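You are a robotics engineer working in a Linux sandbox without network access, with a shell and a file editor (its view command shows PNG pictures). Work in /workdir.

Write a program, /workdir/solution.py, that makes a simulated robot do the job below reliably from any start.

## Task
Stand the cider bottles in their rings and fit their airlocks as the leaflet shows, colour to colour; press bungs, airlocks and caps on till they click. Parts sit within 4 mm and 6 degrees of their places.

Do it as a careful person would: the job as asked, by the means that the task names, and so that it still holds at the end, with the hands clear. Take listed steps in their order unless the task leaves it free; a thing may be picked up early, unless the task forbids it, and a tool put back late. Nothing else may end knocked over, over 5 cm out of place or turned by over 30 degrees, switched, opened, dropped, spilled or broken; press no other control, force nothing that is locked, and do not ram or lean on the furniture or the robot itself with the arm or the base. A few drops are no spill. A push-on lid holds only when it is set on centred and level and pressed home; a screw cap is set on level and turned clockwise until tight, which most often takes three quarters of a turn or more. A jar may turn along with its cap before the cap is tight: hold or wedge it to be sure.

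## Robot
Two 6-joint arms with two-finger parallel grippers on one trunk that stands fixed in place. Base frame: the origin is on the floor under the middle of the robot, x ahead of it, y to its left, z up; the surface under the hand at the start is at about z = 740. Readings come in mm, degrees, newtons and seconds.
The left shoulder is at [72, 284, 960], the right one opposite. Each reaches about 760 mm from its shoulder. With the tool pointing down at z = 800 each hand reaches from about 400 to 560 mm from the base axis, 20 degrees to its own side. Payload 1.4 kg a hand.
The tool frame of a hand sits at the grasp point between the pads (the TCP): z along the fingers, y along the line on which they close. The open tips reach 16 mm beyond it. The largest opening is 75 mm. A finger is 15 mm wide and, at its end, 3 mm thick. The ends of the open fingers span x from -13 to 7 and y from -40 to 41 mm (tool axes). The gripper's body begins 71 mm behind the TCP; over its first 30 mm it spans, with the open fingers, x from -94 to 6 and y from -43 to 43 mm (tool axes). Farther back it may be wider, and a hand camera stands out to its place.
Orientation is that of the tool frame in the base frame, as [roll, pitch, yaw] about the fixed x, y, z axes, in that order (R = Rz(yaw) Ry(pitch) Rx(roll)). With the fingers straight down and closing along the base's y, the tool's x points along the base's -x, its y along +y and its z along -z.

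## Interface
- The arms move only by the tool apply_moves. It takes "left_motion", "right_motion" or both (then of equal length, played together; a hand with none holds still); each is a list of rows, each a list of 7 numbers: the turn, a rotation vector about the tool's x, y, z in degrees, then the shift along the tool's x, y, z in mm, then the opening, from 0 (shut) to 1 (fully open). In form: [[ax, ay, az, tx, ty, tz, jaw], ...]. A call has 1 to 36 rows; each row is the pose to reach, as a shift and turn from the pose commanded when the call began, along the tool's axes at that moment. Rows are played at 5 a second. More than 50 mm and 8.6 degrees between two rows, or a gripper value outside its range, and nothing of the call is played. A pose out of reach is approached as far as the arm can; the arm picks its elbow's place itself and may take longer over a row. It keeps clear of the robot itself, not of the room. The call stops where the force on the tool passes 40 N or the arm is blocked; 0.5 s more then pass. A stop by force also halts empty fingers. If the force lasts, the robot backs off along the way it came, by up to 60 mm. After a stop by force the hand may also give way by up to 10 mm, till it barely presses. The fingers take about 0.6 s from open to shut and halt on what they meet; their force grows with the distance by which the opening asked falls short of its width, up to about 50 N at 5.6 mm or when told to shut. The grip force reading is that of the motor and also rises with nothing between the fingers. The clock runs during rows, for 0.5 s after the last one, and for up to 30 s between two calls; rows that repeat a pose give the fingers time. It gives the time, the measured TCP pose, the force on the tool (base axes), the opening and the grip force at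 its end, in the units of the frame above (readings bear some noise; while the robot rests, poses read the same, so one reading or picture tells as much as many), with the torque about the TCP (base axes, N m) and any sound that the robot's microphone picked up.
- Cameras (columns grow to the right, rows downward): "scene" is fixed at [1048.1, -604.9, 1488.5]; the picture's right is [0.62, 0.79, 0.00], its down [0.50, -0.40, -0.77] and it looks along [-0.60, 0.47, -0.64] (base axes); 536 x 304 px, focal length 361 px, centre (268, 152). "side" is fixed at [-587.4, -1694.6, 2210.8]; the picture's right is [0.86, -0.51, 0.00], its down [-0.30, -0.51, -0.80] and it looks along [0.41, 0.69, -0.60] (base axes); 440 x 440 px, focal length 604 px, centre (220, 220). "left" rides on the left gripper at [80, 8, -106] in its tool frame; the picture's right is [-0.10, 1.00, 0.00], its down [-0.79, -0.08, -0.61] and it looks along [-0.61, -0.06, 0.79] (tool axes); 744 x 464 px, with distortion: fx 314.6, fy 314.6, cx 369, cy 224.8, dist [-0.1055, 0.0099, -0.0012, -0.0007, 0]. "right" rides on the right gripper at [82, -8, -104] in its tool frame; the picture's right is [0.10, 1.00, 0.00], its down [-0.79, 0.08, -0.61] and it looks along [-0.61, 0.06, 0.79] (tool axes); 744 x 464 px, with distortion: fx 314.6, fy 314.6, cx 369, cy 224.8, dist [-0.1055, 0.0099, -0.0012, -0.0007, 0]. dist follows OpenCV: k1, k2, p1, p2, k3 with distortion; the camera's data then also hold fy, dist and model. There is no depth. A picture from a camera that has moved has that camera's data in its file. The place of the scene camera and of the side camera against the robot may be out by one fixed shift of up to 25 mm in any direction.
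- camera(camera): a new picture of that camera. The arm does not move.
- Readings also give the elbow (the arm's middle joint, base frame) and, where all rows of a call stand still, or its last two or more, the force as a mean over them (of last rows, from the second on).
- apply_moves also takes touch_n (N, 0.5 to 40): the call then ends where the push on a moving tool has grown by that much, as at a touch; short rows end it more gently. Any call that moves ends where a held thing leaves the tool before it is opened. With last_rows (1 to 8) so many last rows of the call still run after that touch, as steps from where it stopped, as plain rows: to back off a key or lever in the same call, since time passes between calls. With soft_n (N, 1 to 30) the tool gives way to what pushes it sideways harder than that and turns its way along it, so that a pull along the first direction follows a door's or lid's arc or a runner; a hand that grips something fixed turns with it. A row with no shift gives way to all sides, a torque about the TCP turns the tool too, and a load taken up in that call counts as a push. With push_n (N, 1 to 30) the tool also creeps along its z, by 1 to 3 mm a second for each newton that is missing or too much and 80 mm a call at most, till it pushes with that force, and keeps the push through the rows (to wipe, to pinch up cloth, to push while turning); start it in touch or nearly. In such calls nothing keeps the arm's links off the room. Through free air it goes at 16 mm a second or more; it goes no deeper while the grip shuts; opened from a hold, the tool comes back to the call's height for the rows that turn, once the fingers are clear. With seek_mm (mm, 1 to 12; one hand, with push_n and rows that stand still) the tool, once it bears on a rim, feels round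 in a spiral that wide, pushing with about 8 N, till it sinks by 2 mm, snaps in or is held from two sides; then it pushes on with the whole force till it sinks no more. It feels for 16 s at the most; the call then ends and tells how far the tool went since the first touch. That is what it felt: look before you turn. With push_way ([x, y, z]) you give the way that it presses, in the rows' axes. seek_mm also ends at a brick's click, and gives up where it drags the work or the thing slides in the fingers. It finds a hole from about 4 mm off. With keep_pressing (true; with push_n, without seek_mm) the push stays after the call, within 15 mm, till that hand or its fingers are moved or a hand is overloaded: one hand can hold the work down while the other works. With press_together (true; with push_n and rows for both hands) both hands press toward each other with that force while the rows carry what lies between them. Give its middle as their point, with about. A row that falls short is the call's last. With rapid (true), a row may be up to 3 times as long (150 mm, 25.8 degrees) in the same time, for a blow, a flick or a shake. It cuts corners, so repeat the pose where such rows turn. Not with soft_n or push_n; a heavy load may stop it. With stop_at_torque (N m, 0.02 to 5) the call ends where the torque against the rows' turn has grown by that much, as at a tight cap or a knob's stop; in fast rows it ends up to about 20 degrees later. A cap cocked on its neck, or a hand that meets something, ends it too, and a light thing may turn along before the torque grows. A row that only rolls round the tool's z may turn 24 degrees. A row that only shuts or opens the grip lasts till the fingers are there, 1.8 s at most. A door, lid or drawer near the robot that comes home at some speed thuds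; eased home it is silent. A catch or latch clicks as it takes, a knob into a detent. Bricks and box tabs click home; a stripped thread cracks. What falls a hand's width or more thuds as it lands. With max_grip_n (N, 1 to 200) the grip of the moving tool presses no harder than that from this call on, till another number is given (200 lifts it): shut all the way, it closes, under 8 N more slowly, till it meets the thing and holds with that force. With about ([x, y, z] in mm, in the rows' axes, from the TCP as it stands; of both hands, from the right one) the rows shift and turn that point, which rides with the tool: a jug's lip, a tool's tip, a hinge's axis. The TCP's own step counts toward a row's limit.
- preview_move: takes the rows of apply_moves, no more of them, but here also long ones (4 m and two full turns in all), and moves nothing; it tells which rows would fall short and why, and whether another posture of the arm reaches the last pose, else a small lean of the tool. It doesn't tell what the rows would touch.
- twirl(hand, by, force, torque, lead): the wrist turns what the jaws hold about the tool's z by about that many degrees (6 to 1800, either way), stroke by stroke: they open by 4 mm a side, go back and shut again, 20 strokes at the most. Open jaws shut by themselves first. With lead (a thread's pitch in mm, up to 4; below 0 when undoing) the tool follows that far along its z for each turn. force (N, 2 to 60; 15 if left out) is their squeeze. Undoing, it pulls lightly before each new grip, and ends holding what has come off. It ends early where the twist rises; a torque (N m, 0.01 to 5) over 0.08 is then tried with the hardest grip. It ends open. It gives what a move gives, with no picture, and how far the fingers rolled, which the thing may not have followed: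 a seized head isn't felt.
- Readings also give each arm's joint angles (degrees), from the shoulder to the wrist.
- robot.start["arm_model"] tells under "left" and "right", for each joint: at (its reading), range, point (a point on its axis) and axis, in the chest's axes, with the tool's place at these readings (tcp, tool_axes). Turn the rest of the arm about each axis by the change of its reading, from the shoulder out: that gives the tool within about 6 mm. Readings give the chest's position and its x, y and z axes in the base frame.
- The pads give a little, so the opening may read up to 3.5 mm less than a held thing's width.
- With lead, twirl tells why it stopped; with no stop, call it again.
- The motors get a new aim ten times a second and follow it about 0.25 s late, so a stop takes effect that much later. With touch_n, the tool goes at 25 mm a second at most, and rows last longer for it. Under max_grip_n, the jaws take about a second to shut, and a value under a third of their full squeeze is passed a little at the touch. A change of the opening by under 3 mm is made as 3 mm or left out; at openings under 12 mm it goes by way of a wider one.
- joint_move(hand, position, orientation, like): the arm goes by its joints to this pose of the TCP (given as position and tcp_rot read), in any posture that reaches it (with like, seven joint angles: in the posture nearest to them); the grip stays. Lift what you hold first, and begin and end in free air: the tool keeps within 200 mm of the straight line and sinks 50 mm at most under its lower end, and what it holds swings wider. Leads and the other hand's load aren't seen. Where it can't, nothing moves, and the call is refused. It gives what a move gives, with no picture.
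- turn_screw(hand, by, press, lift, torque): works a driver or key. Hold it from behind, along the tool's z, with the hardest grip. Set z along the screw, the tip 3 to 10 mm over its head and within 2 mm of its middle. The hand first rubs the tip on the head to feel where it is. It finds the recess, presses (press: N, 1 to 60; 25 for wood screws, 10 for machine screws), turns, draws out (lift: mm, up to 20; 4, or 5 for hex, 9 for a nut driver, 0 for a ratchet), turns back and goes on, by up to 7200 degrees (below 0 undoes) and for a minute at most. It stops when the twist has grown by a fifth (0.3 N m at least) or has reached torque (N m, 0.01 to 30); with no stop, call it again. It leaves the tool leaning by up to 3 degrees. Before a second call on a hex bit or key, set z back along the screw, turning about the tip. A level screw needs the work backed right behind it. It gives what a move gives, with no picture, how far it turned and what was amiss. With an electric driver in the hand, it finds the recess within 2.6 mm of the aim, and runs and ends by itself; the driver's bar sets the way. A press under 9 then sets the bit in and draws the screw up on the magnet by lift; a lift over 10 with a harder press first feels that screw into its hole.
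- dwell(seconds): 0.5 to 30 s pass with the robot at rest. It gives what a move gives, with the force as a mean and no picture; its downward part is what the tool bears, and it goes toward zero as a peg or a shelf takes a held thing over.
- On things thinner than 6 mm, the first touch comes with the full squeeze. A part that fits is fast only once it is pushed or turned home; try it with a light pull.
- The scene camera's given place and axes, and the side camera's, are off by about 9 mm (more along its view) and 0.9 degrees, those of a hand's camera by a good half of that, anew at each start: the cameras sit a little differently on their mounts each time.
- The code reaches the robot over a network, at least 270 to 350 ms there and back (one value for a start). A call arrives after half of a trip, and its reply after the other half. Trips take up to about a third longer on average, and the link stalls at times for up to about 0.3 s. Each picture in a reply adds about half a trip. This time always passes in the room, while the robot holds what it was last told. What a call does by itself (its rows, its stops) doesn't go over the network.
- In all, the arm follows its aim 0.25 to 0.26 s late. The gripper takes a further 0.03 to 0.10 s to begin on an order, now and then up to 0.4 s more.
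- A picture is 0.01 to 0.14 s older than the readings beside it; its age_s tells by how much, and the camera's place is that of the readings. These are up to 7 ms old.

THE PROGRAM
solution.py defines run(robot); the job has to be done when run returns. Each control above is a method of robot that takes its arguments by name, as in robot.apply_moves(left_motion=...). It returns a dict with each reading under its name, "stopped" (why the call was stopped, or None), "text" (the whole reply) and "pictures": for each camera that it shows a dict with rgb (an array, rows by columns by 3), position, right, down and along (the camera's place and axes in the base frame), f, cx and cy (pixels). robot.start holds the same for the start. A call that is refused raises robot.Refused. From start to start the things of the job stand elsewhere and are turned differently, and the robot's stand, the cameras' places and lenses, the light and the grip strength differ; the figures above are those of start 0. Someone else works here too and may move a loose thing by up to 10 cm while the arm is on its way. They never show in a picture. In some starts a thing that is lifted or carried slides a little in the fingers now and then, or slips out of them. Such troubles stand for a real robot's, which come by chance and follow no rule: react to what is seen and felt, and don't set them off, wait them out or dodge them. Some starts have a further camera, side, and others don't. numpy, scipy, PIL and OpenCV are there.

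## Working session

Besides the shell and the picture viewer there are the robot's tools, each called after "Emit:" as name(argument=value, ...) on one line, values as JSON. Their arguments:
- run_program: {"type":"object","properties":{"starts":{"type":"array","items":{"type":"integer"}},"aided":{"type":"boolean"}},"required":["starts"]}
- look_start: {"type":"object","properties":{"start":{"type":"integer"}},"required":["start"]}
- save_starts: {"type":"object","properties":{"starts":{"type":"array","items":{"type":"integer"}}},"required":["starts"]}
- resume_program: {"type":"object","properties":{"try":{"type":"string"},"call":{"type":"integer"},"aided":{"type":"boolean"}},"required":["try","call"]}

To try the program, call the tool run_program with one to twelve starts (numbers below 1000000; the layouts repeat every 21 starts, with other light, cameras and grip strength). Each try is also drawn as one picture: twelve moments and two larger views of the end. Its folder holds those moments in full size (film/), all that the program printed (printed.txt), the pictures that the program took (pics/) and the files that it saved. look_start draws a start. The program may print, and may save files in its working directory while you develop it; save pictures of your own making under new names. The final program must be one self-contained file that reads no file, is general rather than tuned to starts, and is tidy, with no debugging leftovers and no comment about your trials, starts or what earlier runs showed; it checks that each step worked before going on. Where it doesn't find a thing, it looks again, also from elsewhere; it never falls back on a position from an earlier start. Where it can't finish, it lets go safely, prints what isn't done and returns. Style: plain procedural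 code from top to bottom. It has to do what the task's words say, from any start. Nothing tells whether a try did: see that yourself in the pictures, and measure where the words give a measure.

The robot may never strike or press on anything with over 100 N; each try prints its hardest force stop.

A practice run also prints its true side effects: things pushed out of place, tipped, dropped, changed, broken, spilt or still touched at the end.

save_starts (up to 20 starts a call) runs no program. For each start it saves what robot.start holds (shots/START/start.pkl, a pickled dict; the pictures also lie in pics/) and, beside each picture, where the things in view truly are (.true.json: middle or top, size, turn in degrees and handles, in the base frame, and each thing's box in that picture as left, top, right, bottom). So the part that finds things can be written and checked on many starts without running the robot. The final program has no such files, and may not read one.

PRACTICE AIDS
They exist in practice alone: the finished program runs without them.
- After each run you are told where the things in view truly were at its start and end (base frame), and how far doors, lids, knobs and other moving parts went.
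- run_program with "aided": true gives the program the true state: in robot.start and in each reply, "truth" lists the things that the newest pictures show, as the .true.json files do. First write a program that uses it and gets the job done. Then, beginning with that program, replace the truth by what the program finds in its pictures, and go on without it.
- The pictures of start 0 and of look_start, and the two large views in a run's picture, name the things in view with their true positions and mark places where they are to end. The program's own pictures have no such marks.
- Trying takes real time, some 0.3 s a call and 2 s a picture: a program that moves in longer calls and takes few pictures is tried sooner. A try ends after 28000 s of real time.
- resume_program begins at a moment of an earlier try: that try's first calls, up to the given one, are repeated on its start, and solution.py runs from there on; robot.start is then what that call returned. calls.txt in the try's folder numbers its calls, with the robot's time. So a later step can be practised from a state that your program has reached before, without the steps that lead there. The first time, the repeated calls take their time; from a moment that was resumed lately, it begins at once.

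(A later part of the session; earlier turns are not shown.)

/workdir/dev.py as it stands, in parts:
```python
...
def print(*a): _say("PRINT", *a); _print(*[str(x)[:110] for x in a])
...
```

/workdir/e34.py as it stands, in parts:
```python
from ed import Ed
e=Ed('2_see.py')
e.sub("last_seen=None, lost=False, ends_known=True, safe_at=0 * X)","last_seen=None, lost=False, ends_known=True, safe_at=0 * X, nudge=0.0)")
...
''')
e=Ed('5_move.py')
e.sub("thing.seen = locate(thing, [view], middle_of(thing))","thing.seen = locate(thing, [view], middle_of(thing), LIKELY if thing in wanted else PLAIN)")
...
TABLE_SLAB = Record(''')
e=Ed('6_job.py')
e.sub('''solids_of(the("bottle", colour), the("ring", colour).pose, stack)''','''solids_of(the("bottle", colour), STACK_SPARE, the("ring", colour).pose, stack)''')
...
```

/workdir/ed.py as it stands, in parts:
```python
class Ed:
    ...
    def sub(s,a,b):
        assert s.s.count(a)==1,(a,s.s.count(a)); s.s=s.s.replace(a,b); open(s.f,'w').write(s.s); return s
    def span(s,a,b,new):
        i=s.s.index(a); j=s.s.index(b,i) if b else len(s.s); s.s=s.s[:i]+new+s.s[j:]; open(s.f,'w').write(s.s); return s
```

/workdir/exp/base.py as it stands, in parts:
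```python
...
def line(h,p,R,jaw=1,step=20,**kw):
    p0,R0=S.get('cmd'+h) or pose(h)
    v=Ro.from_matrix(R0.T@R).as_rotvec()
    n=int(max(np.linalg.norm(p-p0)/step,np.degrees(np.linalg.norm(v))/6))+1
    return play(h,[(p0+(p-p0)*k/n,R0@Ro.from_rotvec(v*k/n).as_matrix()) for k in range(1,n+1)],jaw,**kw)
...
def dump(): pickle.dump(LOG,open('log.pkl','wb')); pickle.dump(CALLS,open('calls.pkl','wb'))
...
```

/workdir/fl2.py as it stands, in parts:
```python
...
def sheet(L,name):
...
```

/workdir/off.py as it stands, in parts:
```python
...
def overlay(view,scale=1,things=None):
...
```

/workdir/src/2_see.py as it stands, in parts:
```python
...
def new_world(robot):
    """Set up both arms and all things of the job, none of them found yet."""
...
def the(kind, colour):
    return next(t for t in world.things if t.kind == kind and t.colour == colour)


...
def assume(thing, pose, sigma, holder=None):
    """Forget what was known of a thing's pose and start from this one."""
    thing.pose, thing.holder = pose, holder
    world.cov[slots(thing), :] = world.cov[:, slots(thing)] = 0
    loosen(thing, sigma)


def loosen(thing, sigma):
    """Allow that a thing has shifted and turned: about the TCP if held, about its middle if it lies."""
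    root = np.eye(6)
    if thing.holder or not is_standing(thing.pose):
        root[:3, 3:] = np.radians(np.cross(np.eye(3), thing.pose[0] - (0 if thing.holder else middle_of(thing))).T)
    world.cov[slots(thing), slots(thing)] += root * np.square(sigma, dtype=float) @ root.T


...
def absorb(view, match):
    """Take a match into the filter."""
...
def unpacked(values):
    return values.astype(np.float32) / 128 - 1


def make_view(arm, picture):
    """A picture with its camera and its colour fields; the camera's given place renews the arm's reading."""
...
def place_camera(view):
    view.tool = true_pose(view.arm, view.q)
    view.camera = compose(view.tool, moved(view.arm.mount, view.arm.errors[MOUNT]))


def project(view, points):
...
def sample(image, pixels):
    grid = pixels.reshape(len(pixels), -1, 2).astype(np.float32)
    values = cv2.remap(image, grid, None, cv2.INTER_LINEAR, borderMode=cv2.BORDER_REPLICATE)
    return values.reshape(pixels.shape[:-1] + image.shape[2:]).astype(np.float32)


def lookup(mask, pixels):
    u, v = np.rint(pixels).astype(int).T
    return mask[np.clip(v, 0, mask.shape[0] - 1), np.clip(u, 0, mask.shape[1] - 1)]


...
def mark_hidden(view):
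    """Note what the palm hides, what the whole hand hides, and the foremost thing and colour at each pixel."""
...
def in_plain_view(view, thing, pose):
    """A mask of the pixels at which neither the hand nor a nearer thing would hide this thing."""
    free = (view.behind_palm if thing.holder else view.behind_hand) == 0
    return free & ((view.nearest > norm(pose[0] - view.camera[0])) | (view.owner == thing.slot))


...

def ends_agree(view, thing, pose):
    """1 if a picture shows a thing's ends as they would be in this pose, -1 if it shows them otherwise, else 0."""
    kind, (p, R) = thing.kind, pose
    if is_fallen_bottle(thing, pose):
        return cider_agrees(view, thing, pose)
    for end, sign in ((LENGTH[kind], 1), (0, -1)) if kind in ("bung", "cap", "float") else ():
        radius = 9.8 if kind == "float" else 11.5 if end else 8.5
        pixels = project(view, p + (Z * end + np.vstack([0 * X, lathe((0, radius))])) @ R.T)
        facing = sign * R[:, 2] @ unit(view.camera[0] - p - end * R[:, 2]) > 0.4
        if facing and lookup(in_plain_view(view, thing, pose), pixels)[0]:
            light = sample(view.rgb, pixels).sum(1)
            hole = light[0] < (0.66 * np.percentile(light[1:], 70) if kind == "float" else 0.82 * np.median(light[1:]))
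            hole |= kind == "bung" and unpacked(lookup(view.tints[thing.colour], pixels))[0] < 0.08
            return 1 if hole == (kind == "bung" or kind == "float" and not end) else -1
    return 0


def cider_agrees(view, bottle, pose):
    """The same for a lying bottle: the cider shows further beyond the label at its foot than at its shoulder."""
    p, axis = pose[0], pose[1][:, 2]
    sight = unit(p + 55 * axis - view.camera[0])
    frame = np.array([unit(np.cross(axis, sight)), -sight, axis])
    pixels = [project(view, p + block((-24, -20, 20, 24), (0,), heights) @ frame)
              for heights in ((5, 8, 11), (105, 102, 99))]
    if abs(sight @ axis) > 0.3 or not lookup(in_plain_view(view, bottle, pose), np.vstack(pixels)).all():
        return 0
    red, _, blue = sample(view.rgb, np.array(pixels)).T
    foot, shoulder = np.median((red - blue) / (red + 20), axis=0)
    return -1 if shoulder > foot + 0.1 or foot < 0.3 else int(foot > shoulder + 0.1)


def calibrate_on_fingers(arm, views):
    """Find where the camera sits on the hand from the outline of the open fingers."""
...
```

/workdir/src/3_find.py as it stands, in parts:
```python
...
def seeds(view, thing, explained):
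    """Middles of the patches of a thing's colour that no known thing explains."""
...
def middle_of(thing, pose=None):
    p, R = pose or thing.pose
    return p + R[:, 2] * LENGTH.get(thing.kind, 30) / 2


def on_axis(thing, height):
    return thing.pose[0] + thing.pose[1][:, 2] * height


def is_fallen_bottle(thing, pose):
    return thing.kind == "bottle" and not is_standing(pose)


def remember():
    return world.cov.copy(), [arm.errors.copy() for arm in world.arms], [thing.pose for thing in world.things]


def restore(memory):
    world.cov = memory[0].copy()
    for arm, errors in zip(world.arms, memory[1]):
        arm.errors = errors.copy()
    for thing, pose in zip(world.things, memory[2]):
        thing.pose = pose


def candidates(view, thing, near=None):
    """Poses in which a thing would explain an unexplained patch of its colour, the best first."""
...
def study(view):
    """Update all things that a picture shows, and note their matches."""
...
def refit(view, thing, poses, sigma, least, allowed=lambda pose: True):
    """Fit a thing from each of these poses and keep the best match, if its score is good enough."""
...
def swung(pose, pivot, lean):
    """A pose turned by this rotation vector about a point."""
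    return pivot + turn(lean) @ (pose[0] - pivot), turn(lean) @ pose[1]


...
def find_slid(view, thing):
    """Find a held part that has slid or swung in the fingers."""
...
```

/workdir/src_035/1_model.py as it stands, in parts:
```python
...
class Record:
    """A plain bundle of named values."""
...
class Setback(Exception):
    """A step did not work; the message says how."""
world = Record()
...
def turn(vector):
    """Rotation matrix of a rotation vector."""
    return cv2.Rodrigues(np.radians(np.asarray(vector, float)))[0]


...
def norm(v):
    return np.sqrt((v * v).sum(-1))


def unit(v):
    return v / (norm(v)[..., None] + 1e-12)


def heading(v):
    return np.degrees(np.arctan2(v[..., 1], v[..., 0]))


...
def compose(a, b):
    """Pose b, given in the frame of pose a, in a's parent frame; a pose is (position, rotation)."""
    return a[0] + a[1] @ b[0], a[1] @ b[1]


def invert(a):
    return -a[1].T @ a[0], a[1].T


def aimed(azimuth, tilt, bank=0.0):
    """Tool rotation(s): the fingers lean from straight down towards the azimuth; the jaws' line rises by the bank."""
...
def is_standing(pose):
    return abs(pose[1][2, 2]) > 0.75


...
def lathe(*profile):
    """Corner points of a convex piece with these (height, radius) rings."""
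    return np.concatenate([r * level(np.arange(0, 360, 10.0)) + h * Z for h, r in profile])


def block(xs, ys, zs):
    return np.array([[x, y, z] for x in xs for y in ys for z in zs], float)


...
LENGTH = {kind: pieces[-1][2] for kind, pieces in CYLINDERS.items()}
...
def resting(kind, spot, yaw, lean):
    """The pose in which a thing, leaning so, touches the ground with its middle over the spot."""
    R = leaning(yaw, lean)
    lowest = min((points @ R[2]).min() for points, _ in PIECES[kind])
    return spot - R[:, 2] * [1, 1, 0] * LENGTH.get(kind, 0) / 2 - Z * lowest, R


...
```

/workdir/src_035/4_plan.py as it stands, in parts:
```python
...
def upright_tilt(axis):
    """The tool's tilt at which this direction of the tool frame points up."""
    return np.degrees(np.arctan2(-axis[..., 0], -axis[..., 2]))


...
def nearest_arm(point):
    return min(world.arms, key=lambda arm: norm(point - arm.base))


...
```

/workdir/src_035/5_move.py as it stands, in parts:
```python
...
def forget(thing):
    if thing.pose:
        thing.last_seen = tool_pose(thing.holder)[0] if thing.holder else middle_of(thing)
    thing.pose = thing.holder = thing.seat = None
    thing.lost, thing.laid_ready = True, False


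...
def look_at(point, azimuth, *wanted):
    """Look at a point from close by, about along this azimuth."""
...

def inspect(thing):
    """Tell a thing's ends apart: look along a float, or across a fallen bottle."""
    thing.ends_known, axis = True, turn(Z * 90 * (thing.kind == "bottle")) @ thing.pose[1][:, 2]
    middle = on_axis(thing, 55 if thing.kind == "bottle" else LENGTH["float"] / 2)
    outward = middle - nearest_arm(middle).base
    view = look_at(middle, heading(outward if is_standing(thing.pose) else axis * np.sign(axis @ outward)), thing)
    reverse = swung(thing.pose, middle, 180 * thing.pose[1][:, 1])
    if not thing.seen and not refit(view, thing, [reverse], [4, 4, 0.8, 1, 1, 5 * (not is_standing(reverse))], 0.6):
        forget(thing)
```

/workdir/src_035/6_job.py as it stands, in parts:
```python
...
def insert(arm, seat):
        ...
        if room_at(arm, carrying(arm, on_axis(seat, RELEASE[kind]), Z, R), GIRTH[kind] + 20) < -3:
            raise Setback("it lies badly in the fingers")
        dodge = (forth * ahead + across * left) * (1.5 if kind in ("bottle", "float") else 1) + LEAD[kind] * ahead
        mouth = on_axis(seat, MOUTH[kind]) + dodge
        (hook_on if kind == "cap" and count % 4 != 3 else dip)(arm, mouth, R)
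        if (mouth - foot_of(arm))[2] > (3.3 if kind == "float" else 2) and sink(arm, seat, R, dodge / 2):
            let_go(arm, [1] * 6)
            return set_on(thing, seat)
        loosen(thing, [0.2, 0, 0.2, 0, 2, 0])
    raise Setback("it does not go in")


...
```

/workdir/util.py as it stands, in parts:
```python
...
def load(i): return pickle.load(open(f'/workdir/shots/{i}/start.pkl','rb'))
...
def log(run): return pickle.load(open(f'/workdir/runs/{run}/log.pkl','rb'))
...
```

View /workdir/view/b.png

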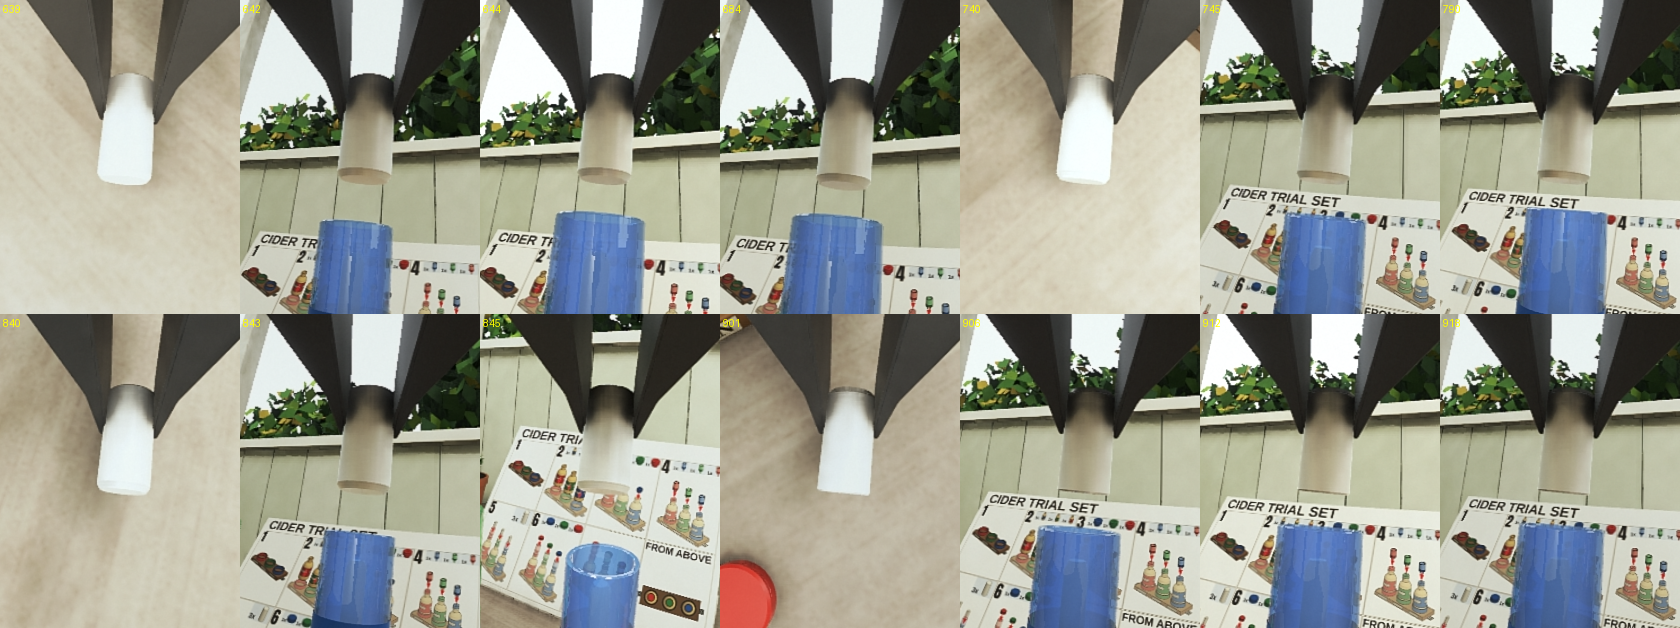

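```bash
cd /workdir && python - <<'E'
import cv2,util,json,numpy as np,glob
have=sorted((int(f.split('/')[-1].split('_')[0]),f) for f in glob.glob('runs/035_start440/pics/*.png'))
S=[(n,f) for n,f in have if 552<n<640]
ims=[cv2.resize(np.ascontiguousarray(cv2.imread(f)[::-1,::-1,::-1][120:464,130:630]),None,fx=.72,fy=.72,interpolation=cv2.INTER_AREA) for n,f in S]
for n,f in S:
    d=json.load(open(f[:-3]+'json')); print(n,f[-9:-4],d['position'],np.round(d['along'],2))
util.sheet(ims,'view/b.png',5,[n for n,f in S])
E
```

```text
554 _left [601.1, 195.7, 837.6] [ 0.2  -0.98  0.02]
556 _left [604.3, 178.6, 801.2] [ 0.2  -0.98  0.03]
564 _left [608.4, 164.9, 817.9] [ 0.2  -0.98  0.04]
569 _left [346.9, 171.9, 1038.1] [ 0.88 -0.46  0.07]
571 _left [376.4, 160.7, 1042.6] [ 0.89 -0.46  0.05]
580 _left [371.7, 164.7, 1112.8] [ 0.79 -0.42 -0.44]
583 right [420.5, -335.4, 911.9] [ 0.6   0.45 -0.66]
588 _left [225.6, -188.1, 861.8] [ 0.27 -0.96 -0.03]
590 _left [230.8, -205.5, 824.4] [ 0.27 -0.96 -0.04]
596 _left [233.3, -213.3, 837.8] [ 0.27 -0.96 -0.04]
599 _left [368.1, 96.9, 1063.8] [ 0.79 -0.6  -0.12]
601 _left [389.3, 82.7, 1046.7] [ 0.8  -0.6   0.01]
610 _left [361.3, 99.6, 1072.7] [ 0.78 -0.6  -0.19]
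614 right [392.2, -349.1, 906.3] [ 0.63  0.48 -0.61]
616 right [397.4, -345.7, 863.9] [ 0.63  0.48 -0.61]
622 right [400.0, -343.8, 873.1] [ 0.63  0.48 -0.61]
625 right [420.3, -443.2, 866.8] [-0.6  -0.53 -0.6 ]
632 right [311.5, -561.8, 943.3] [ 0.25  0.37 -0.89]
634 right [310.3, -563.4, 903.5] [ 0.25  0.37 -0.89]
639 right [307.6, -565.2, 912.9] [ 0.25  0.37 -0.9 ]
```

View /workdir/view/b.png

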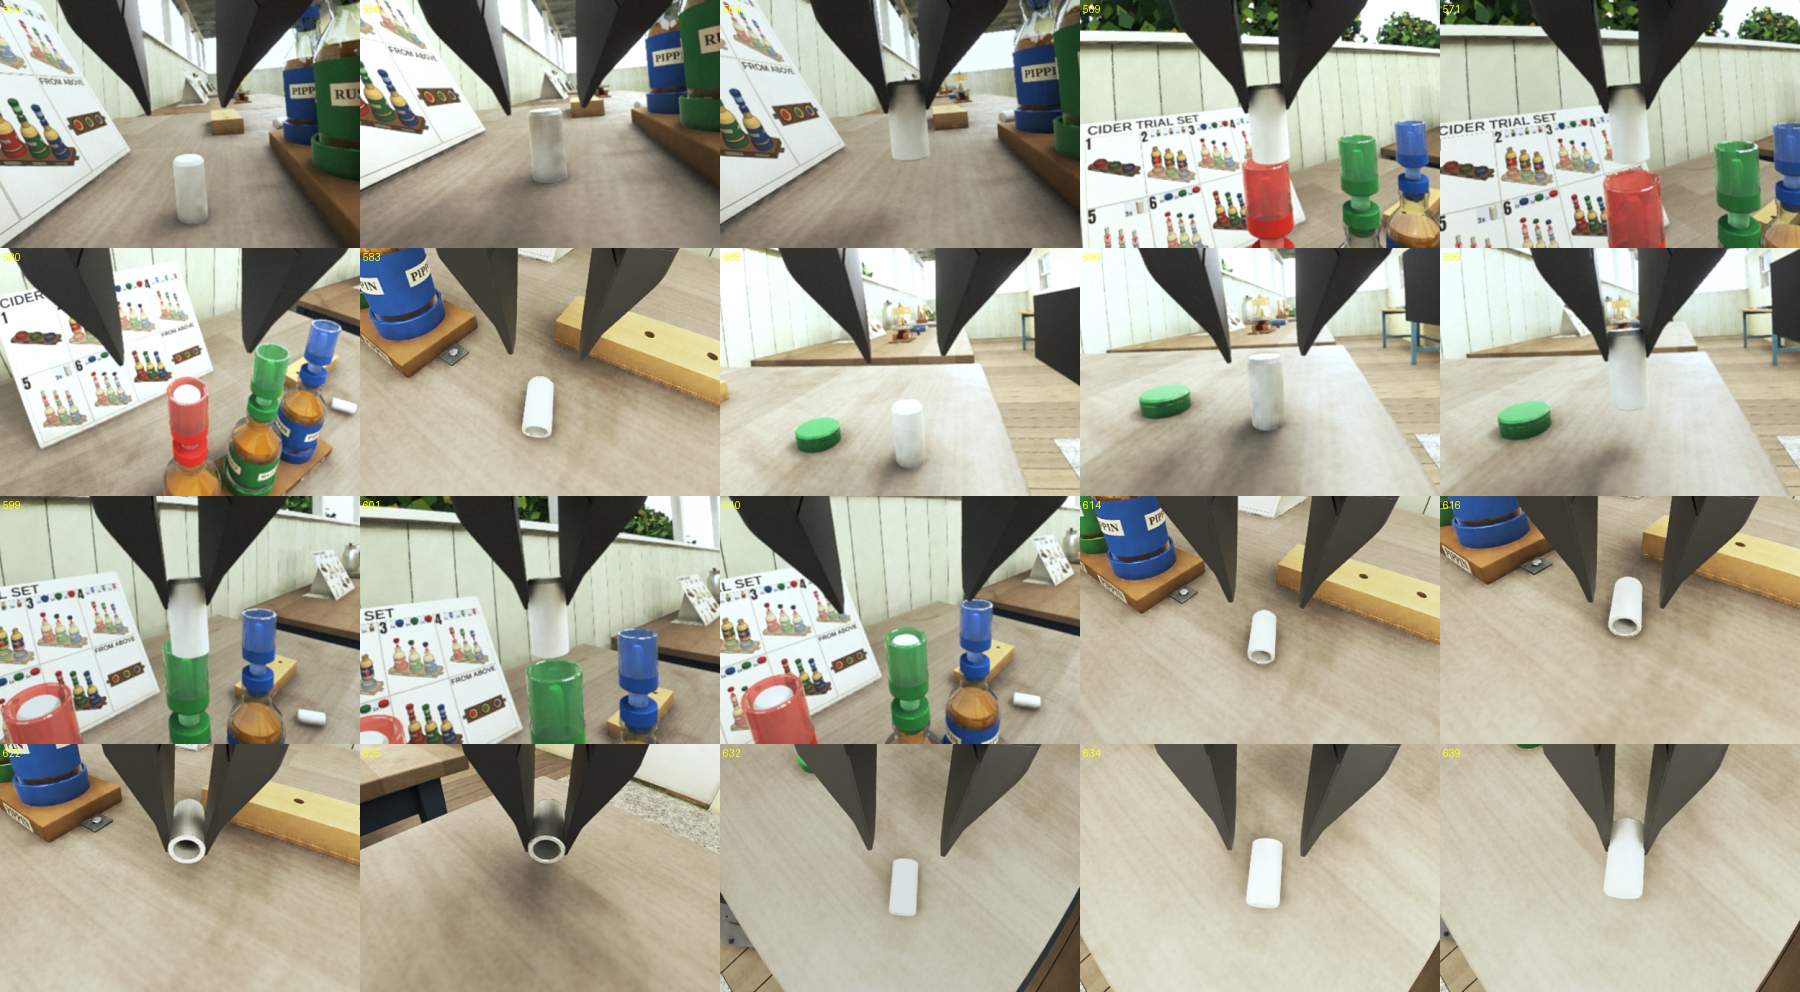

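```bash
cd /workdir && cat off.py; cat replay.py | head -50; ls runs | wc -l; ls runs/*/log.pkl | cut -d/ -f2 | cut -c1-3 | uniq -c | tr '\n' ' '; du -sh runs; df -h /workdir | tail -1
```

```text
import sys, glob, time, pickle
import util
for f in sorted(glob.glob('/workdir/src/[0-9]_*.py')): exec(compile(open(f).read(),f,'exec'))
np.set_printoptions(precision=2,suppress=True,linewidth=190)
def views_of(L):
    V=[]
    for l in L:
        take_readings(l['r']); V.append(make_view(world.arms[l['hand']=='right'],l['pic']))
    return V
def true_things(T):
    out=[]
    for t in T:
        w=t['name'].split(); kind=w[-1]; colour={'float':'white','rack':'yellow'}.get(kind,w[0]); c=np.array(t['centre'],float)
        if kind=='airlock': R=turn(Z*(t['yaw']+90))@turn(Y*-t['tilt']); p=c-41*R[:,2]
        else: R=turn(Z*t['yaw']); p=c.copy(); p[2]=t['foot_top_z'][0]
        out.append((kind,colour,p,R))
    return out
def draw(view,lines,scale=1):
    im=cv2.resize(view.rgb,None,fx=scale,fy=scale,interpolation=cv2.INTER_CUBIC)
    for px,col in lines:
        for u,v in px: cv2.circle(im,(int((u+.5)*scale),int((v+.5)*scale)),0 if scale<2 else 1,col,-1)
    return im
def anchor(i,kinds=('bung','cap','bottle','airlock','float')):
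    T=true_things(util.truth(i)); used=[]
    for k,c,p,R in T:
        if k not in kinds: continue
        t=next((t for t in world.things if t.kind==k and t.colour==c and t.pose is None),None)
        if t is not None and not any(u==(k,c) and norm(p-q)<5 for u,q in used): assume(t,(p,R),[.3,.3,.3,.3,.3,.3]); used.append(((k,c),p))
def overlay(view,scale=1,things=None):
    place_camera(view); mark_hidden(view); lines=[]
    for t in things or world.things:
        if t.pose:
            l=outline(view,t,pose_in(view,t))
            if len(l.points):
                o,f=edge_offsets(view,t.colour,l,2); g=f&(abs(o)<1)
                lines+=[(l.pixels[g],(255,255,0)),(l.pixels[~g],(255,0,255))]
    im=draw(view,lines,scale)
    for c in cv2.findContours(view.behind_hand,cv2.RETR_LIST,cv2.CHAIN_APPROX_NONE)[0]: cv2.polylines(im,[c*scale],True,(0,255,255))
    return im
def load_map(i):
    world.arms,world.things,world.cov,world.leaflet=pickle.load(open(f'/workdir/maps/{i}.pkl','rb'))
    for k,c,p,R in true_things(util.truth(i)):
        if k in('cap','bottle') and the(k,c).pose is None: the(k,c).pose=(p,R)

def survey_world(i):
    L=util.survey(i); new_world(Record(start=dict(L[0]['r'],pictures={h:next(l['pic'] for l in L if l['hand']==h) for h in('left','right')}),Refused=ValueError)); return L
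"""python replay.py RUN n1 n2 ... : replays a run's own program on its log; pickles the world just before calls n (1-based) are answered"""
import sys,glob,pickle,cv2,os,copy
d=glob.glob(f'/workdir/runs/{sys.argv[1]}*')[0]; stops=sorted(map(int,sys.argv[2:]))
start,LOG=pickle.load(open(d+'/log.pkl','rb'))
src=open(d+'/solution.py').read()
G={'__name__':'__main__'}; exec(compile(src,'sol','exec'),G); Record=G['Record']; G['_print']=lambda *a:None
class Done(BaseException): pass
class Rb:
    class Refused(Exception): pass
    n=0
    def call(s,**kw):
        s.n+=1
        if s.n in stops:
            w=G['world']; pickle.dump({k:v for k,v in vars(w).items() if k not in('robot','reply')},open(f'/tmp/w_{sys.argv[1]}_{s.n}.pkl','wb'))
            if s.n==stops[-1]: raise Done
        if s.n>len(LOG): print('past end'); raise Done
        k,r=LOG[s.n-1]
        if set(k)!=set(kw): print('diverged',s.n); raise Done
        return dict(r,pictures={h:dict(p,rgb=cv2.imdecode(p['rgb'],cv2.IMREAD_UNCHANGED)) for h,p in r['pictures'].items()})
    camera=apply_moves=call
rb=Rb(); rb.start=start; os.chdir('/tmp')
try: G['run'](rb)
except Done: pass
139
      4 005       1 006       1 007       1 008       1 009       1 010       1 011       1 013      10 016       1 017      10 018      10 019       1 021       1 022       6 023       8 025       1 026       7 027       9 028       4 029       8 030       8 031       8 032       8 033       9 034 14G	runs
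/dev/vda        252G   16G   66G  19% /
```

```bash
cd /workdir && cat > lf.py <<'E'
import sys,glob,pickle,numpy as np
for d in sorted(glob.glob('runs/0[23][0-9]_*/log.pkl')):
    if d[5:8]<'025': continue
    try: start,LOG=pickle.load(open(d,'rb'))
    except Exception as e: continue
    N=[n+1 for n,(k,r) in enumerate(LOG) if 'camera' in k and any(t['name'].endswith('float') and t['tilt']>45 for t in r.get('truth') or [])]
    if N: print(d[5:-8],len(N),N[0],N[-1])
E
python lf.py
```

```text
025_start131 133 149 658
025_start133 20 541 630
025_start135 6 462 472
027_start45 3 50 64
027_start49 3 51 63
028_start212 47 68 275
032_start268 19 612 675
```

```bash
cd /workdir && cat > ends_data.py <<'E'
from off import *
import json
G=globals(); G['ends_agree']=lambda *a:0
out=[]
def harvest(start,pic,hand,width,tag,near):
    new_world(Record(start=start,Refused=ValueError)); arm=world.arms[hand=='right']; arm.width=width
    v=make_view(arm,pic); mark_hidden(v); t=the('float','white')
    for c in near:
        world.table=np.array([c])
        C=[x for x in candidates(v,t,np.array(c)) if norm((middle_of(t,x[0].pose)-c)[:2])<35]
        if not C: continue
        m,pose,sig=max(C,key=lambda x:x[0].score*x[0].line.share); mem=remember(); assume(t,pose,sig); absorb(v,m)
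        p,R=t.pose
        for end,sign in((44,1),(0,-1)):
            f=sign*R[:,2]@unit(v.camera[0]-p-end*R[:,2])
            if f>0.2 and lookup(v.behind_hand,project(v,(p+end*R[:,2])[None]))[0]==0:
                g=np.linspace(-16,16,65); pts=p+(np.stack([*np.meshgrid(g,g),np.full((65,65),end)],-1))@R.T
                c0=project(v,(p+22*R[:,2])[None])[0]; d=norm(v.camera[0]-p); r=int(34*v.lens['f']/d)+2
                out.append(Record(tag=tag,facing=f,dist=d,lying=not is_standing(t.pose),score=m.score,face=sample(v.rgb,project(v,pts)),
                   crop=cv2.resize(cv2.getRectSubPix(v.rgb,(2*r,2*r),tuple(map(float,c0))),(65,65),interpolation=cv2.INTER_CUBIC)[::-1,::-1]))
        restore(mem); place_camera(v)
s0=util.load(0)
for run in '025_start131 025_start133 025_start135 027_start45 027_start49 028_start212 032_start268'.split():
    start,LOG=util.log(run); last={}
    for n,(k,r) in enumerate(LOG):
        if 'camera' not in k:
            last=r; continue
        h=k['camera']; pic=r['pictures'][h]
        near=[np.array(t['centre']) for t in r.get('truth') or [] if t['name'].endswith('float') and t['tilt']>75 and t['centre'][2]<756 and norm(np.array(t['centre'])-pic['position'])<450]
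        if near: harvest(start,dict(pic,rgb=cv2.imdecode(pic['rgb'],-1)),h,last.get(h+'_gripper_width',75),f'{run[9:]}:{n+1}',near)
    print(run,len(out),flush=True)
for n,c in [(n,(531,-250)) for n in(580,583,599,601,610,614,616)]+[(n,(340,-520)) for n in(632,634)]+[(n,(640,-40)) for n in range(858,873)]:
    for f in glob.glob(f'runs/035_start440/pics/{n}_*.json'):
        pic=json.load(open(f)); pic['rgb']=cv2.imread(f[:-4]+'png')[...,::-1]
        for cc in([c] if n<800 else [(640,-40),(600,30),(600,-100),(600,90)]): harvest(s0,pic,f.split('_')[-1][:-5],75 if n in(580,583,610) or 858<=n<=868 else 42,f'440:{n}',[np.r_[cc,751.]])
print(len(out))
for run in sorted(glob.glob('runs/03[34]*')):
    start,LOG=util.log(run[5:]); last={}; got=0
    for n,(k,r) in enumerate(LOG):
        if 'camera' not in k:
            last=r; continue
        h=k['camera']; pic=r['pictures'][h]
        near=[np.array(t['centre']) for t in r.get('truth') or [] if t['name'].endswith('float') and t['tilt']<5 and t['centre'][2]<764 and norm(np.array(t['centre'])-pic['position'])<(420 if n%3==0 else 230)]
        if near and n%2==0: harvest(start,dict(pic,rgb=cv2.imdecode(pic['rgb'],-1)),h,last.get(h+'_gripper_width',75),f's{run[14:]}:{n+1}',near[:1])
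    print(run,len(out),flush=True)
pickle.dump([vars(o) for o in out],open('ends.pkl','wb'))
E
time python ends_data.py 2>&1 | tail -32 | tr '\n' ';'
```

```text
025_start131 1;025_start133 1;025_start135 1;027_start45 3;027_start49 5;028_start212 8;032_start268 12;12;runs/033_start317 16;runs/033_start318 24;runs/033_start320 36;runs/033_start322 40;runs/033_start324 44;runs/033_start328 48;runs/033_start329 51;runs/033_start332 55;runs/034_start317 57;runs/034_start319 64;runs/034_start320 71;runs/034_start323 76;runs/034_start325 82;runs/034_start327 87;runs/034_start331 96;runs/034_start333 107;runs/034_start334 122;
real	4m42.039s
user	4m37.955s
sys	0m1.287s
```

```bash
cd /workdir && cat > ends2.py <<'E'
src=open('ends_data.py').read(); exec(src[:src.index("for run in '025")])
for n in [580,583,599,601,610,614,616,632,634,732,734,831,833,893,896]+list(range(858,873)):
    for f in glob.glob(f'runs/035_start440/pics/{n}_*.json'):
        pic=json.load(open(f)); pic['rgb']=cv2.imread(f[:-4]+'png')[...,::-1]; h=f.split('_')[-1][:-5]; w=75 if n in(580,583,610) or 858<=n<=868 else 42
        new_world(Record(start=s0,Refused=ValueError)); arm=world.arms[h=='right']; arm.width=w; v=make_view(arm,pic); mark_hidden(v); t=the('float','white')
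        world.table=block(np.arange(250,700,50),np.arange(-600,200,50),(740,))
        C=[c for c in candidates(v,t) if not is_standing(c[0].pose)]
        print(n,len(seeds(v,t,0*v.behind_hand)),[(middle_of(t,c[0].pose).round(),round(c[0].score,2)) for c in C[:1]])
        if C: harvest(s0,pic,h,w,f'440:{n}',[middle_of(t,C[0][0].pose)])
pickle.dump([vars(o) for o in out],open('ends2.pkl','wb'))
E
python ends2.py 2>&1 | tail -30
```

```text
580 48 [(array([ 495., -293.,  745.]), np.float64(1.0))]
583 24 [(array([ 498., -278.,  745.]), np.float64(0.92))]
599 32 [(array([ 500., -292.,  751.]), np.float64(0.98))]
601 21 []
610 29 [(array([ 494., -286.,  755.]), np.float64(0.98))]
614 22 [(array([ 498., -276.,  745.]), np.float64(0.97))]
616 20 [(array([ 497., -280.,  747.]), np.float64(0.87))]
632 12 [(array([ 335., -524.,  747.]), np.float64(1.0))]
634 6 [(array([ 337., -527.,  746.]), np.float64(1.0))]
732 16 [(array([ 302., -547.,  754.]), np.float64(1.0))]
734 14 [(array([ 303., -550.,  752.]), np.float64(1.0))]
831 15 [(array([ 323., -521.,  755.]), np.float64(1.0))]
833 10 [(array([ 325., -523.,  752.]), np.float64(1.0))]
896 17 [(array([ 342., -152.,  755.]), np.float64(0.99))]
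858 40 []
861 18 [(array([501.,  -1., 760.]), np.float64(0.8))]
864 55 []
868 22 [(array([588., 216., 750.]), np.float64(1.0))]
870 28 [(array([ 160., -666.,  740.]), np.float64(0.72))]
872 22 [(array([588., 213., 749.]), np.float64(0.98))]
```

```bash
cd /workdir && cat > ends3.py <<'E'
from off import *
D=[Record(**d) for f in('ends.pkl','ends2.pkl') for d in pickle.load(open(f,'rb'))]
g=np.linspace(-16,16,65); r=np.hypot(*np.meshgrid(g,g))
def feats(d):
    L=d.face.sum(-1); rim=L[(r>9.5)&(r<10.1)]
    return L[32,32]/np.percentile(rim,70), np.percentile(L[r<6.3],15)/np.percentile(rim,70), np.percentile(L[r<6.3],15)/np.percentile(rim,40)
if __name__=='__main__':
    S=[d for d in D if d.lying]+sorted([d for d in D if not d.lying],key=lambda d:feats(d)[1])[:18]
    ims=[]
    for d in S:
        im=np.zeros((156,260,3),np.uint8); im[26:]=cv2.resize(np.hstack([d.crop,d.face.astype(np.uint8)]),None,fx=2,fy=2); ims.append(im)
    util.sheet(ims,'view/b.png',7,['%s f%.2f d%.0f\n%.2f %.2f %.2f'%(d.tag,d.facing,d.dist,*feats(d)) for d in S])
    print(np.sort([feats(d)[1] for d in D if not d.lying]).round(2)[:40])
E
python ends3.py
```

```text
[0.35 0.78 0.87 0.94 0.95 0.96 0.96 0.97 0.97 0.98 0.99 0.99 1.   1.   1.   1.   1.   1.   1.   1.   1.   1.   1.   1.   1.   1.   1.   1.   1.   1.   1.01 1.01 1.01 1.01 1.01 1.01 1.01
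 1.01 1.02 1.02]
```

View /workdir/view/b.png

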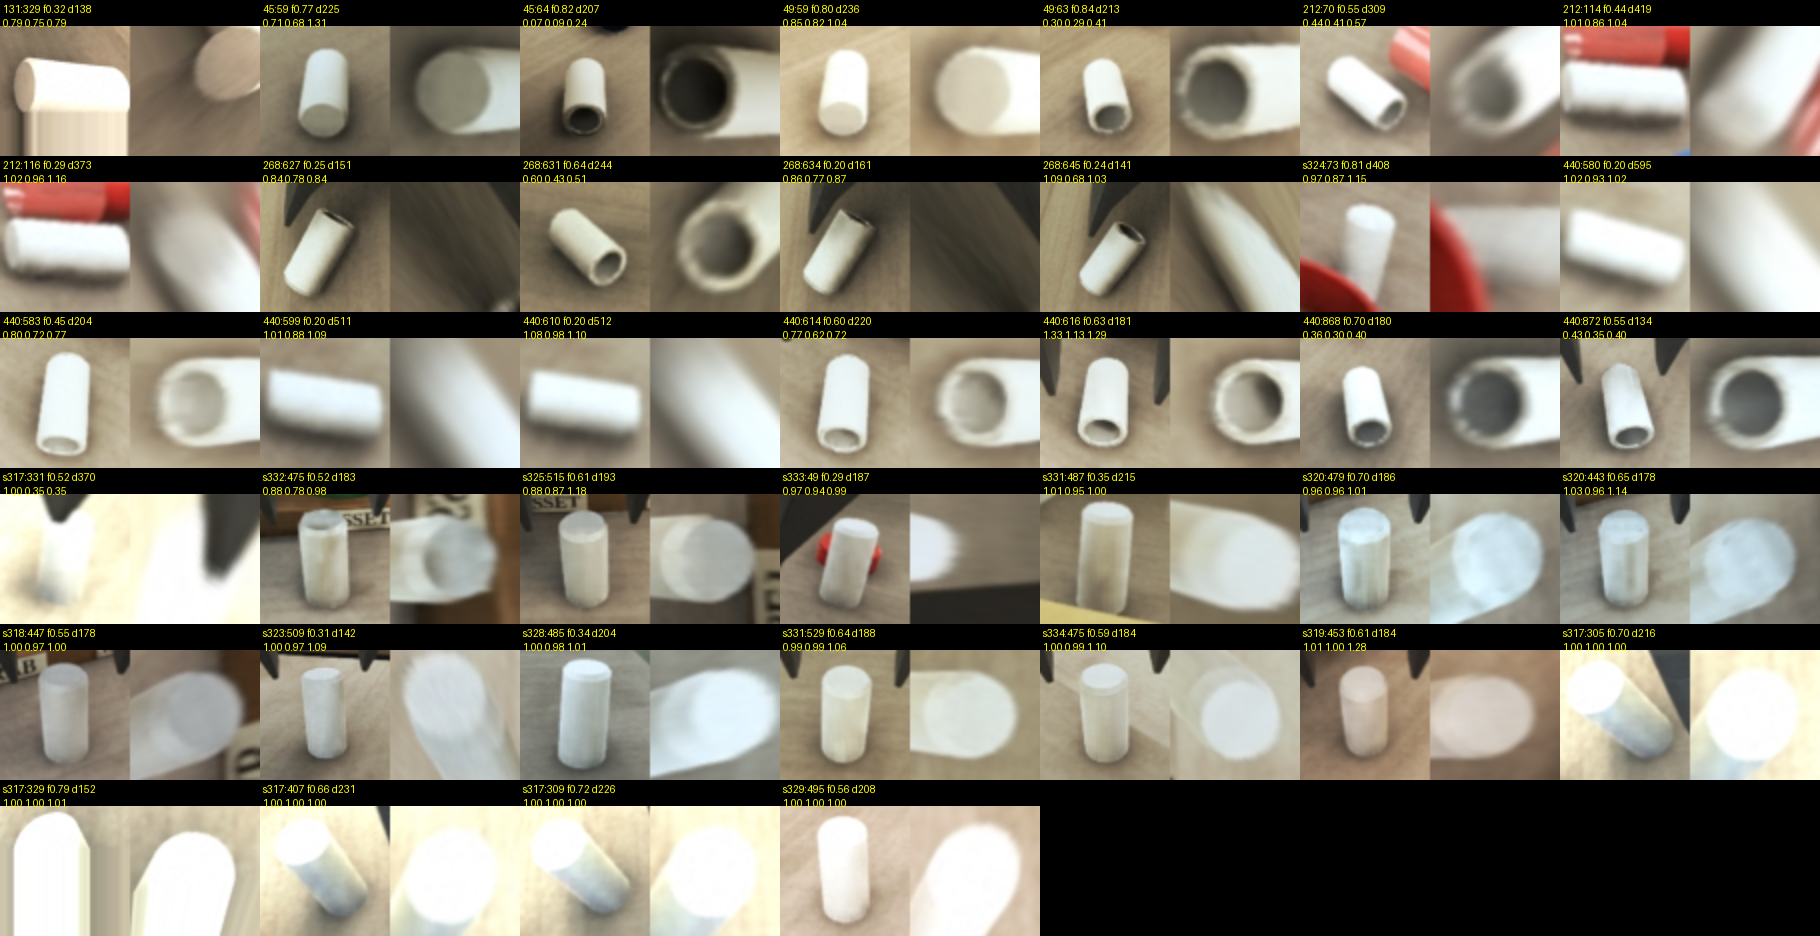

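```bash
cd /workdir && cat > ends4.py <<'E'
from ends3 import *
from scipy.ndimage import map_coordinates
def f2(d):
    L=d.face.sum(-1); a=np.radians(np.arange(0,360,10.)); 
    P=np.array([map_coordinates(L,[32+2*q*np.sin(a),32+2*q*np.cos(a)],order=1) for q in np.arange(0,11.1,1)])
    inner=np.percentile(P[:7],15); rim=P[8:11].max(0)
    return inner/np.percentile(rim,30), inner/np.percentile(rim,50), np.median(P[5:8].min(0)/rim), np.percentile(P[5:8].min(0)/rim,70),inner/np.percentile(P[:7],85)
for d in D:
    if d.facing>.4 and (d.lying or f2(d)[2]<.94): print(d.tag.ljust(9),'%.2f %3.0f'%(d.facing,d.dist),np.round(f2(d),2))
E
python ends4.py
```

```text
45:59     0.77 225 [1.08 0.99 0.99 1.   0.97]
45:64     0.82 207 [0.26 0.13 0.45 0.61 0.24]
49:59     0.80 236 [1.01 0.97 0.98 1.   0.98]
49:63     0.84 213 [0.55 0.35 0.75 0.86 0.56]
212:70    0.55 309 [0.59 0.54 0.62 0.7  0.79]
212:114   0.44 419 [1.09 0.99 1.   1.02 0.86]
268:631   0.64 244 [0.48 0.46 0.59 0.66 0.67]
s324:73   0.81 408 [1.29 0.92 1.01 1.05 0.88]
440:583   0.45 204 [0.8  0.75 0.73 0.85 0.88]
440:614   0.60 220 [0.71 0.69 0.72 0.85 0.82]
440:616   0.63 181 [1.27 1.17 1.01 1.13 0.83]
440:868   0.70 180 [0.47 0.4  0.45 0.58 0.82]
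440:872   0.55 134 [0.44 0.42 0.43 0.48 0.82]
```

```bash
cd /workdir && cat >> ends4.py <<'E'
print(sorted((round(f2(d)[1],2),round(f2(d)[4],2),d.tag) for d in D if d.facing>.4 and not d.lying)[:10])
print(sorted((round(f2(d)[4],2),d.tag) for d in D if d.facing>.4 and not d.lying)[:8], sum(d.facing>.4 and not d.lying for d in D))
E
python ends4.py | tail -2 | sed 's/np.float[0-9]*//g'
```

```text
[((0.56), (0.56), 's317:331'), ((0.9), (0.93), 's332:475'), ((0.96), (0.98), 's325:515'), ((0.98), (0.96), 's320:479'), ((0.98), (0.97), 's318:447'), ((0.98), (0.97), 's333:463'), ((0.98), (0.99), 's331:529'), ((0.98), (0.99), 's334:523'), ((0.99), (0.98), 's325:513'), ((0.99), (0.98), 's325:535')]
[((0.56), 's317:331'), ((0.93), 's332:475'), ((0.96), 's320:443'), ((0.96), 's320:479'), ((0.97), 's318:447'), ((0.97), 's319:453'), ((0.97), 's333:463'), ((0.98), 's320:491')] 94
```

```bash
cd /workdir && python - <<'E'
from ed import Ed
Ed('2_see.py').span('def ends_agree(','def cider_agrees(','''def ends_agree(view, thing, pose):
    """1 if a picture shows a thing's ends as they would be in this pose, -1 if it shows them otherwise, else 0."""
    kind, (p, R) = thing.kind, pose
    if is_fallen_bottle(thing, pose):
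        return cider_agrees(view, thing, pose)
    for end, sign in ((LENGTH[kind], 1), (0, -1)) if kind in ("bung", "cap", "float") else ():
        if sign * R[:, 2] @ unit(view.camera[0] - p - end * R[:, 2]) > 0.4:
            has_hole = kind == "bung" or kind == "float" and not end
            return shows_hole(view, thing, pose, end) * (1 if has_hole else -1)
    return 0


def shows_hole(view, thing, pose, end):
    """1 if a picture shows a hole in this end of a thing, -1 if it shows it closed, 0 if it leaves a doubt."""
    radii = range(11) if thing.kind == "float" else (0, 11.5 if end else 8.5)
    pixels = project(view, pose[0] + lathe(*[(end, r) for r in radii]) @ pose[1].T)
    light = sample(view.rgb, pixels).sum(1).reshape(len(radii), -1)
    clear = lookup(in_plain_view(view, thing, pose), pixels).reshape(len(radii), -1)
    if thing.kind == "float":
        (shade, shine), wall = np.percentile(light[:7], (15, 85)), np.median(light[8:].max(0))
        closed = shade > 0.9 * max(wall, shine) and norm(pose[0] - view.camera[0]) < 330
        return (int(shade < 0.8 * wall) - int(closed)) * clear[:7].all()
    bare = thing.kind == "bung" and unpacked(lookup(view.tints[thing.colour], pixels))[0] < 0.08
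    return (1 if bare or light[0, 0] < 0.82 * np.median(light[1]) else -1) * clear[0, 0]


''')
Ed('5_move.py').span('def inspect(','','''def inspect(thing):
    """Tell a thing's ends apart: look along a float, or across a fallen bottle, till a picture leaves no doubt."""
    thing.ends_known, axis = True, turn(Z * 90 * (thing.kind == "bottle")) @ thing.pose[1][:, 2]
    middle = on_axis(thing, 55 if thing.kind == "bottle" else LENGTH["float"] / 2)
    outward = middle - nearest_arm(middle).base
    azimuth = heading(outward if is_standing(thing.pose) else axis * np.sign(axis @ outward))
    for swing in (0, 25, -25, 180):
        view = look_at(middle, azimuth + swing, thing)
        thing.ends_known, reverse = True, swung(thing.pose, middle, 180 * thing.pose[1][:, 1])
        if not thing.seen and not refit(view, thing, [reverse], [4, 4, 0.8, 1, 1, 5 * (not is_standing(reverse))], 0.6):
            return forget(thing)
        if ends_agree(view, thing, thing.pose) > 0:
            return
''')
Ed('6_job.py').sub('''        loosen(thing, [0.2, 0, 0.2, 0, 2, 0])
    raise Setback("it does not go in")''','''        loosen(thing, [0.2, 0, 0.2, 0, 2, 0])
    thing.ends_known = kind != "float"
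    raise Setback("it does not go in")''')
E
cat > t60.py <<'E'
from off import *
import json
s0=util.load(0)
def V(n,w=20.5):
    pic=json.load(open(f'runs/035_start440/pics/{n}_right.json')); pic['rgb']=cv2.imread(f'runs/035_start440/pics/{n}_right.png')[...,::-1]
    arm.width=w; return make_view(arm,pic)
new_world(Record(start=s0,Refused=ValueError)); arm=world.arms[1]
calibrate_on_fingers(arm,[V(n,75) for n in(583,)])
t=the('float','white'); ims=[]
for a,bs,tilt in((639,(642,644,684),-8),(740,(743,745,790),-20),(840,(843,845),-16),(901,(904,906),-22)):
    v=V(a); R=aimed(0.,float(tilt)); P=resting('float',0*X,180,90); tool=(P[0]+P[1][:,2]*33-R[:,2]*9,R)
    assume(t,compose(invert(tool),P),[2,1,2,2,4,2],arm); arm.load=t; study(v); print(a,t.seen and round(t.seen.score,2),upright_tilt(t.pose[1][:,2]).round(),t.pose[0].round(1)); ims.append(overlay(v,2)[::-1,::-1][380:760,600:900]); mem=remember()
    for b in bs:
        restore(mem); v=V(b); loosen(t,[0.3,0.1,0.3,0.3,0.7,0.3]); study(v); s=t.seen; m=None
        if not(s and s.score>.72): m=find_slid(v,t)
        print('  ',b,s and (round(s.score,2),s.count),m and (round(m.score,2),m.count),upright_tilt(t.pose[1][:,2]).round(),t.pose[0].round(1)); ims.append(overlay(v,2)[::-1,::-1][380:760,600:900])
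util.sheet(ims,'view/b.png',6)
E
python t60.py
```

```text
639 None 82.0 [32.7  0.  13.6]
   642 (np.float64(0.57), np.int64(51)) (np.float64(0.8), np.int64(72)) 82.0 [49.9 -0.5 14.7]
   644 None (np.float64(0.78), np.int64(70)) 82.0 [50.  -0.5 14.8]
   684 (np.float64(0.56), np.int64(50)) (np.float64(0.73), np.int64(66)) 97.0 [46.2 -0.1 13.6]
740 None 70.0 [31.   0.  20.3]
   743 (np.float64(0.58), np.int64(52)) (np.float64(0.82), np.int64(74)) 75.0 [45.9 -0.2 21.7]
   745 (np.float64(0.7), np.int64(63)) (np.float64(0.84), np.int64(76)) 84.0 [46.4 -0.4 15.8]
   790 (np.float64(0.69), np.int64(62)) (np.float64(0.81), np.int64(73)) 80.0 [47.7 -0.5 14.9]
840 0.52 80.0 [30.2 -0.  12.6]
   843 (np.float64(0.59), np.int64(53)) (np.float64(0.79), np.int64(71)) 77.0 [43.3 -0.3 21.5]
   845 (np.float64(0.67), np.int64(60)) None 80.0 [29.7  0.1 12.2]
901 0.59 79.0 [37.8  0.  16.2]
   904 (np.float64(0.67), np.int64(60)) (np.float64(0.87), np.int64(78)) 72.0 [47.9 -0.4 19. ]
   906 (np.float64(0.68), np.int64(61)) (np.float64(0.92), np.int64(83)) 66.0 [47.1 -0.3 21.2]
```

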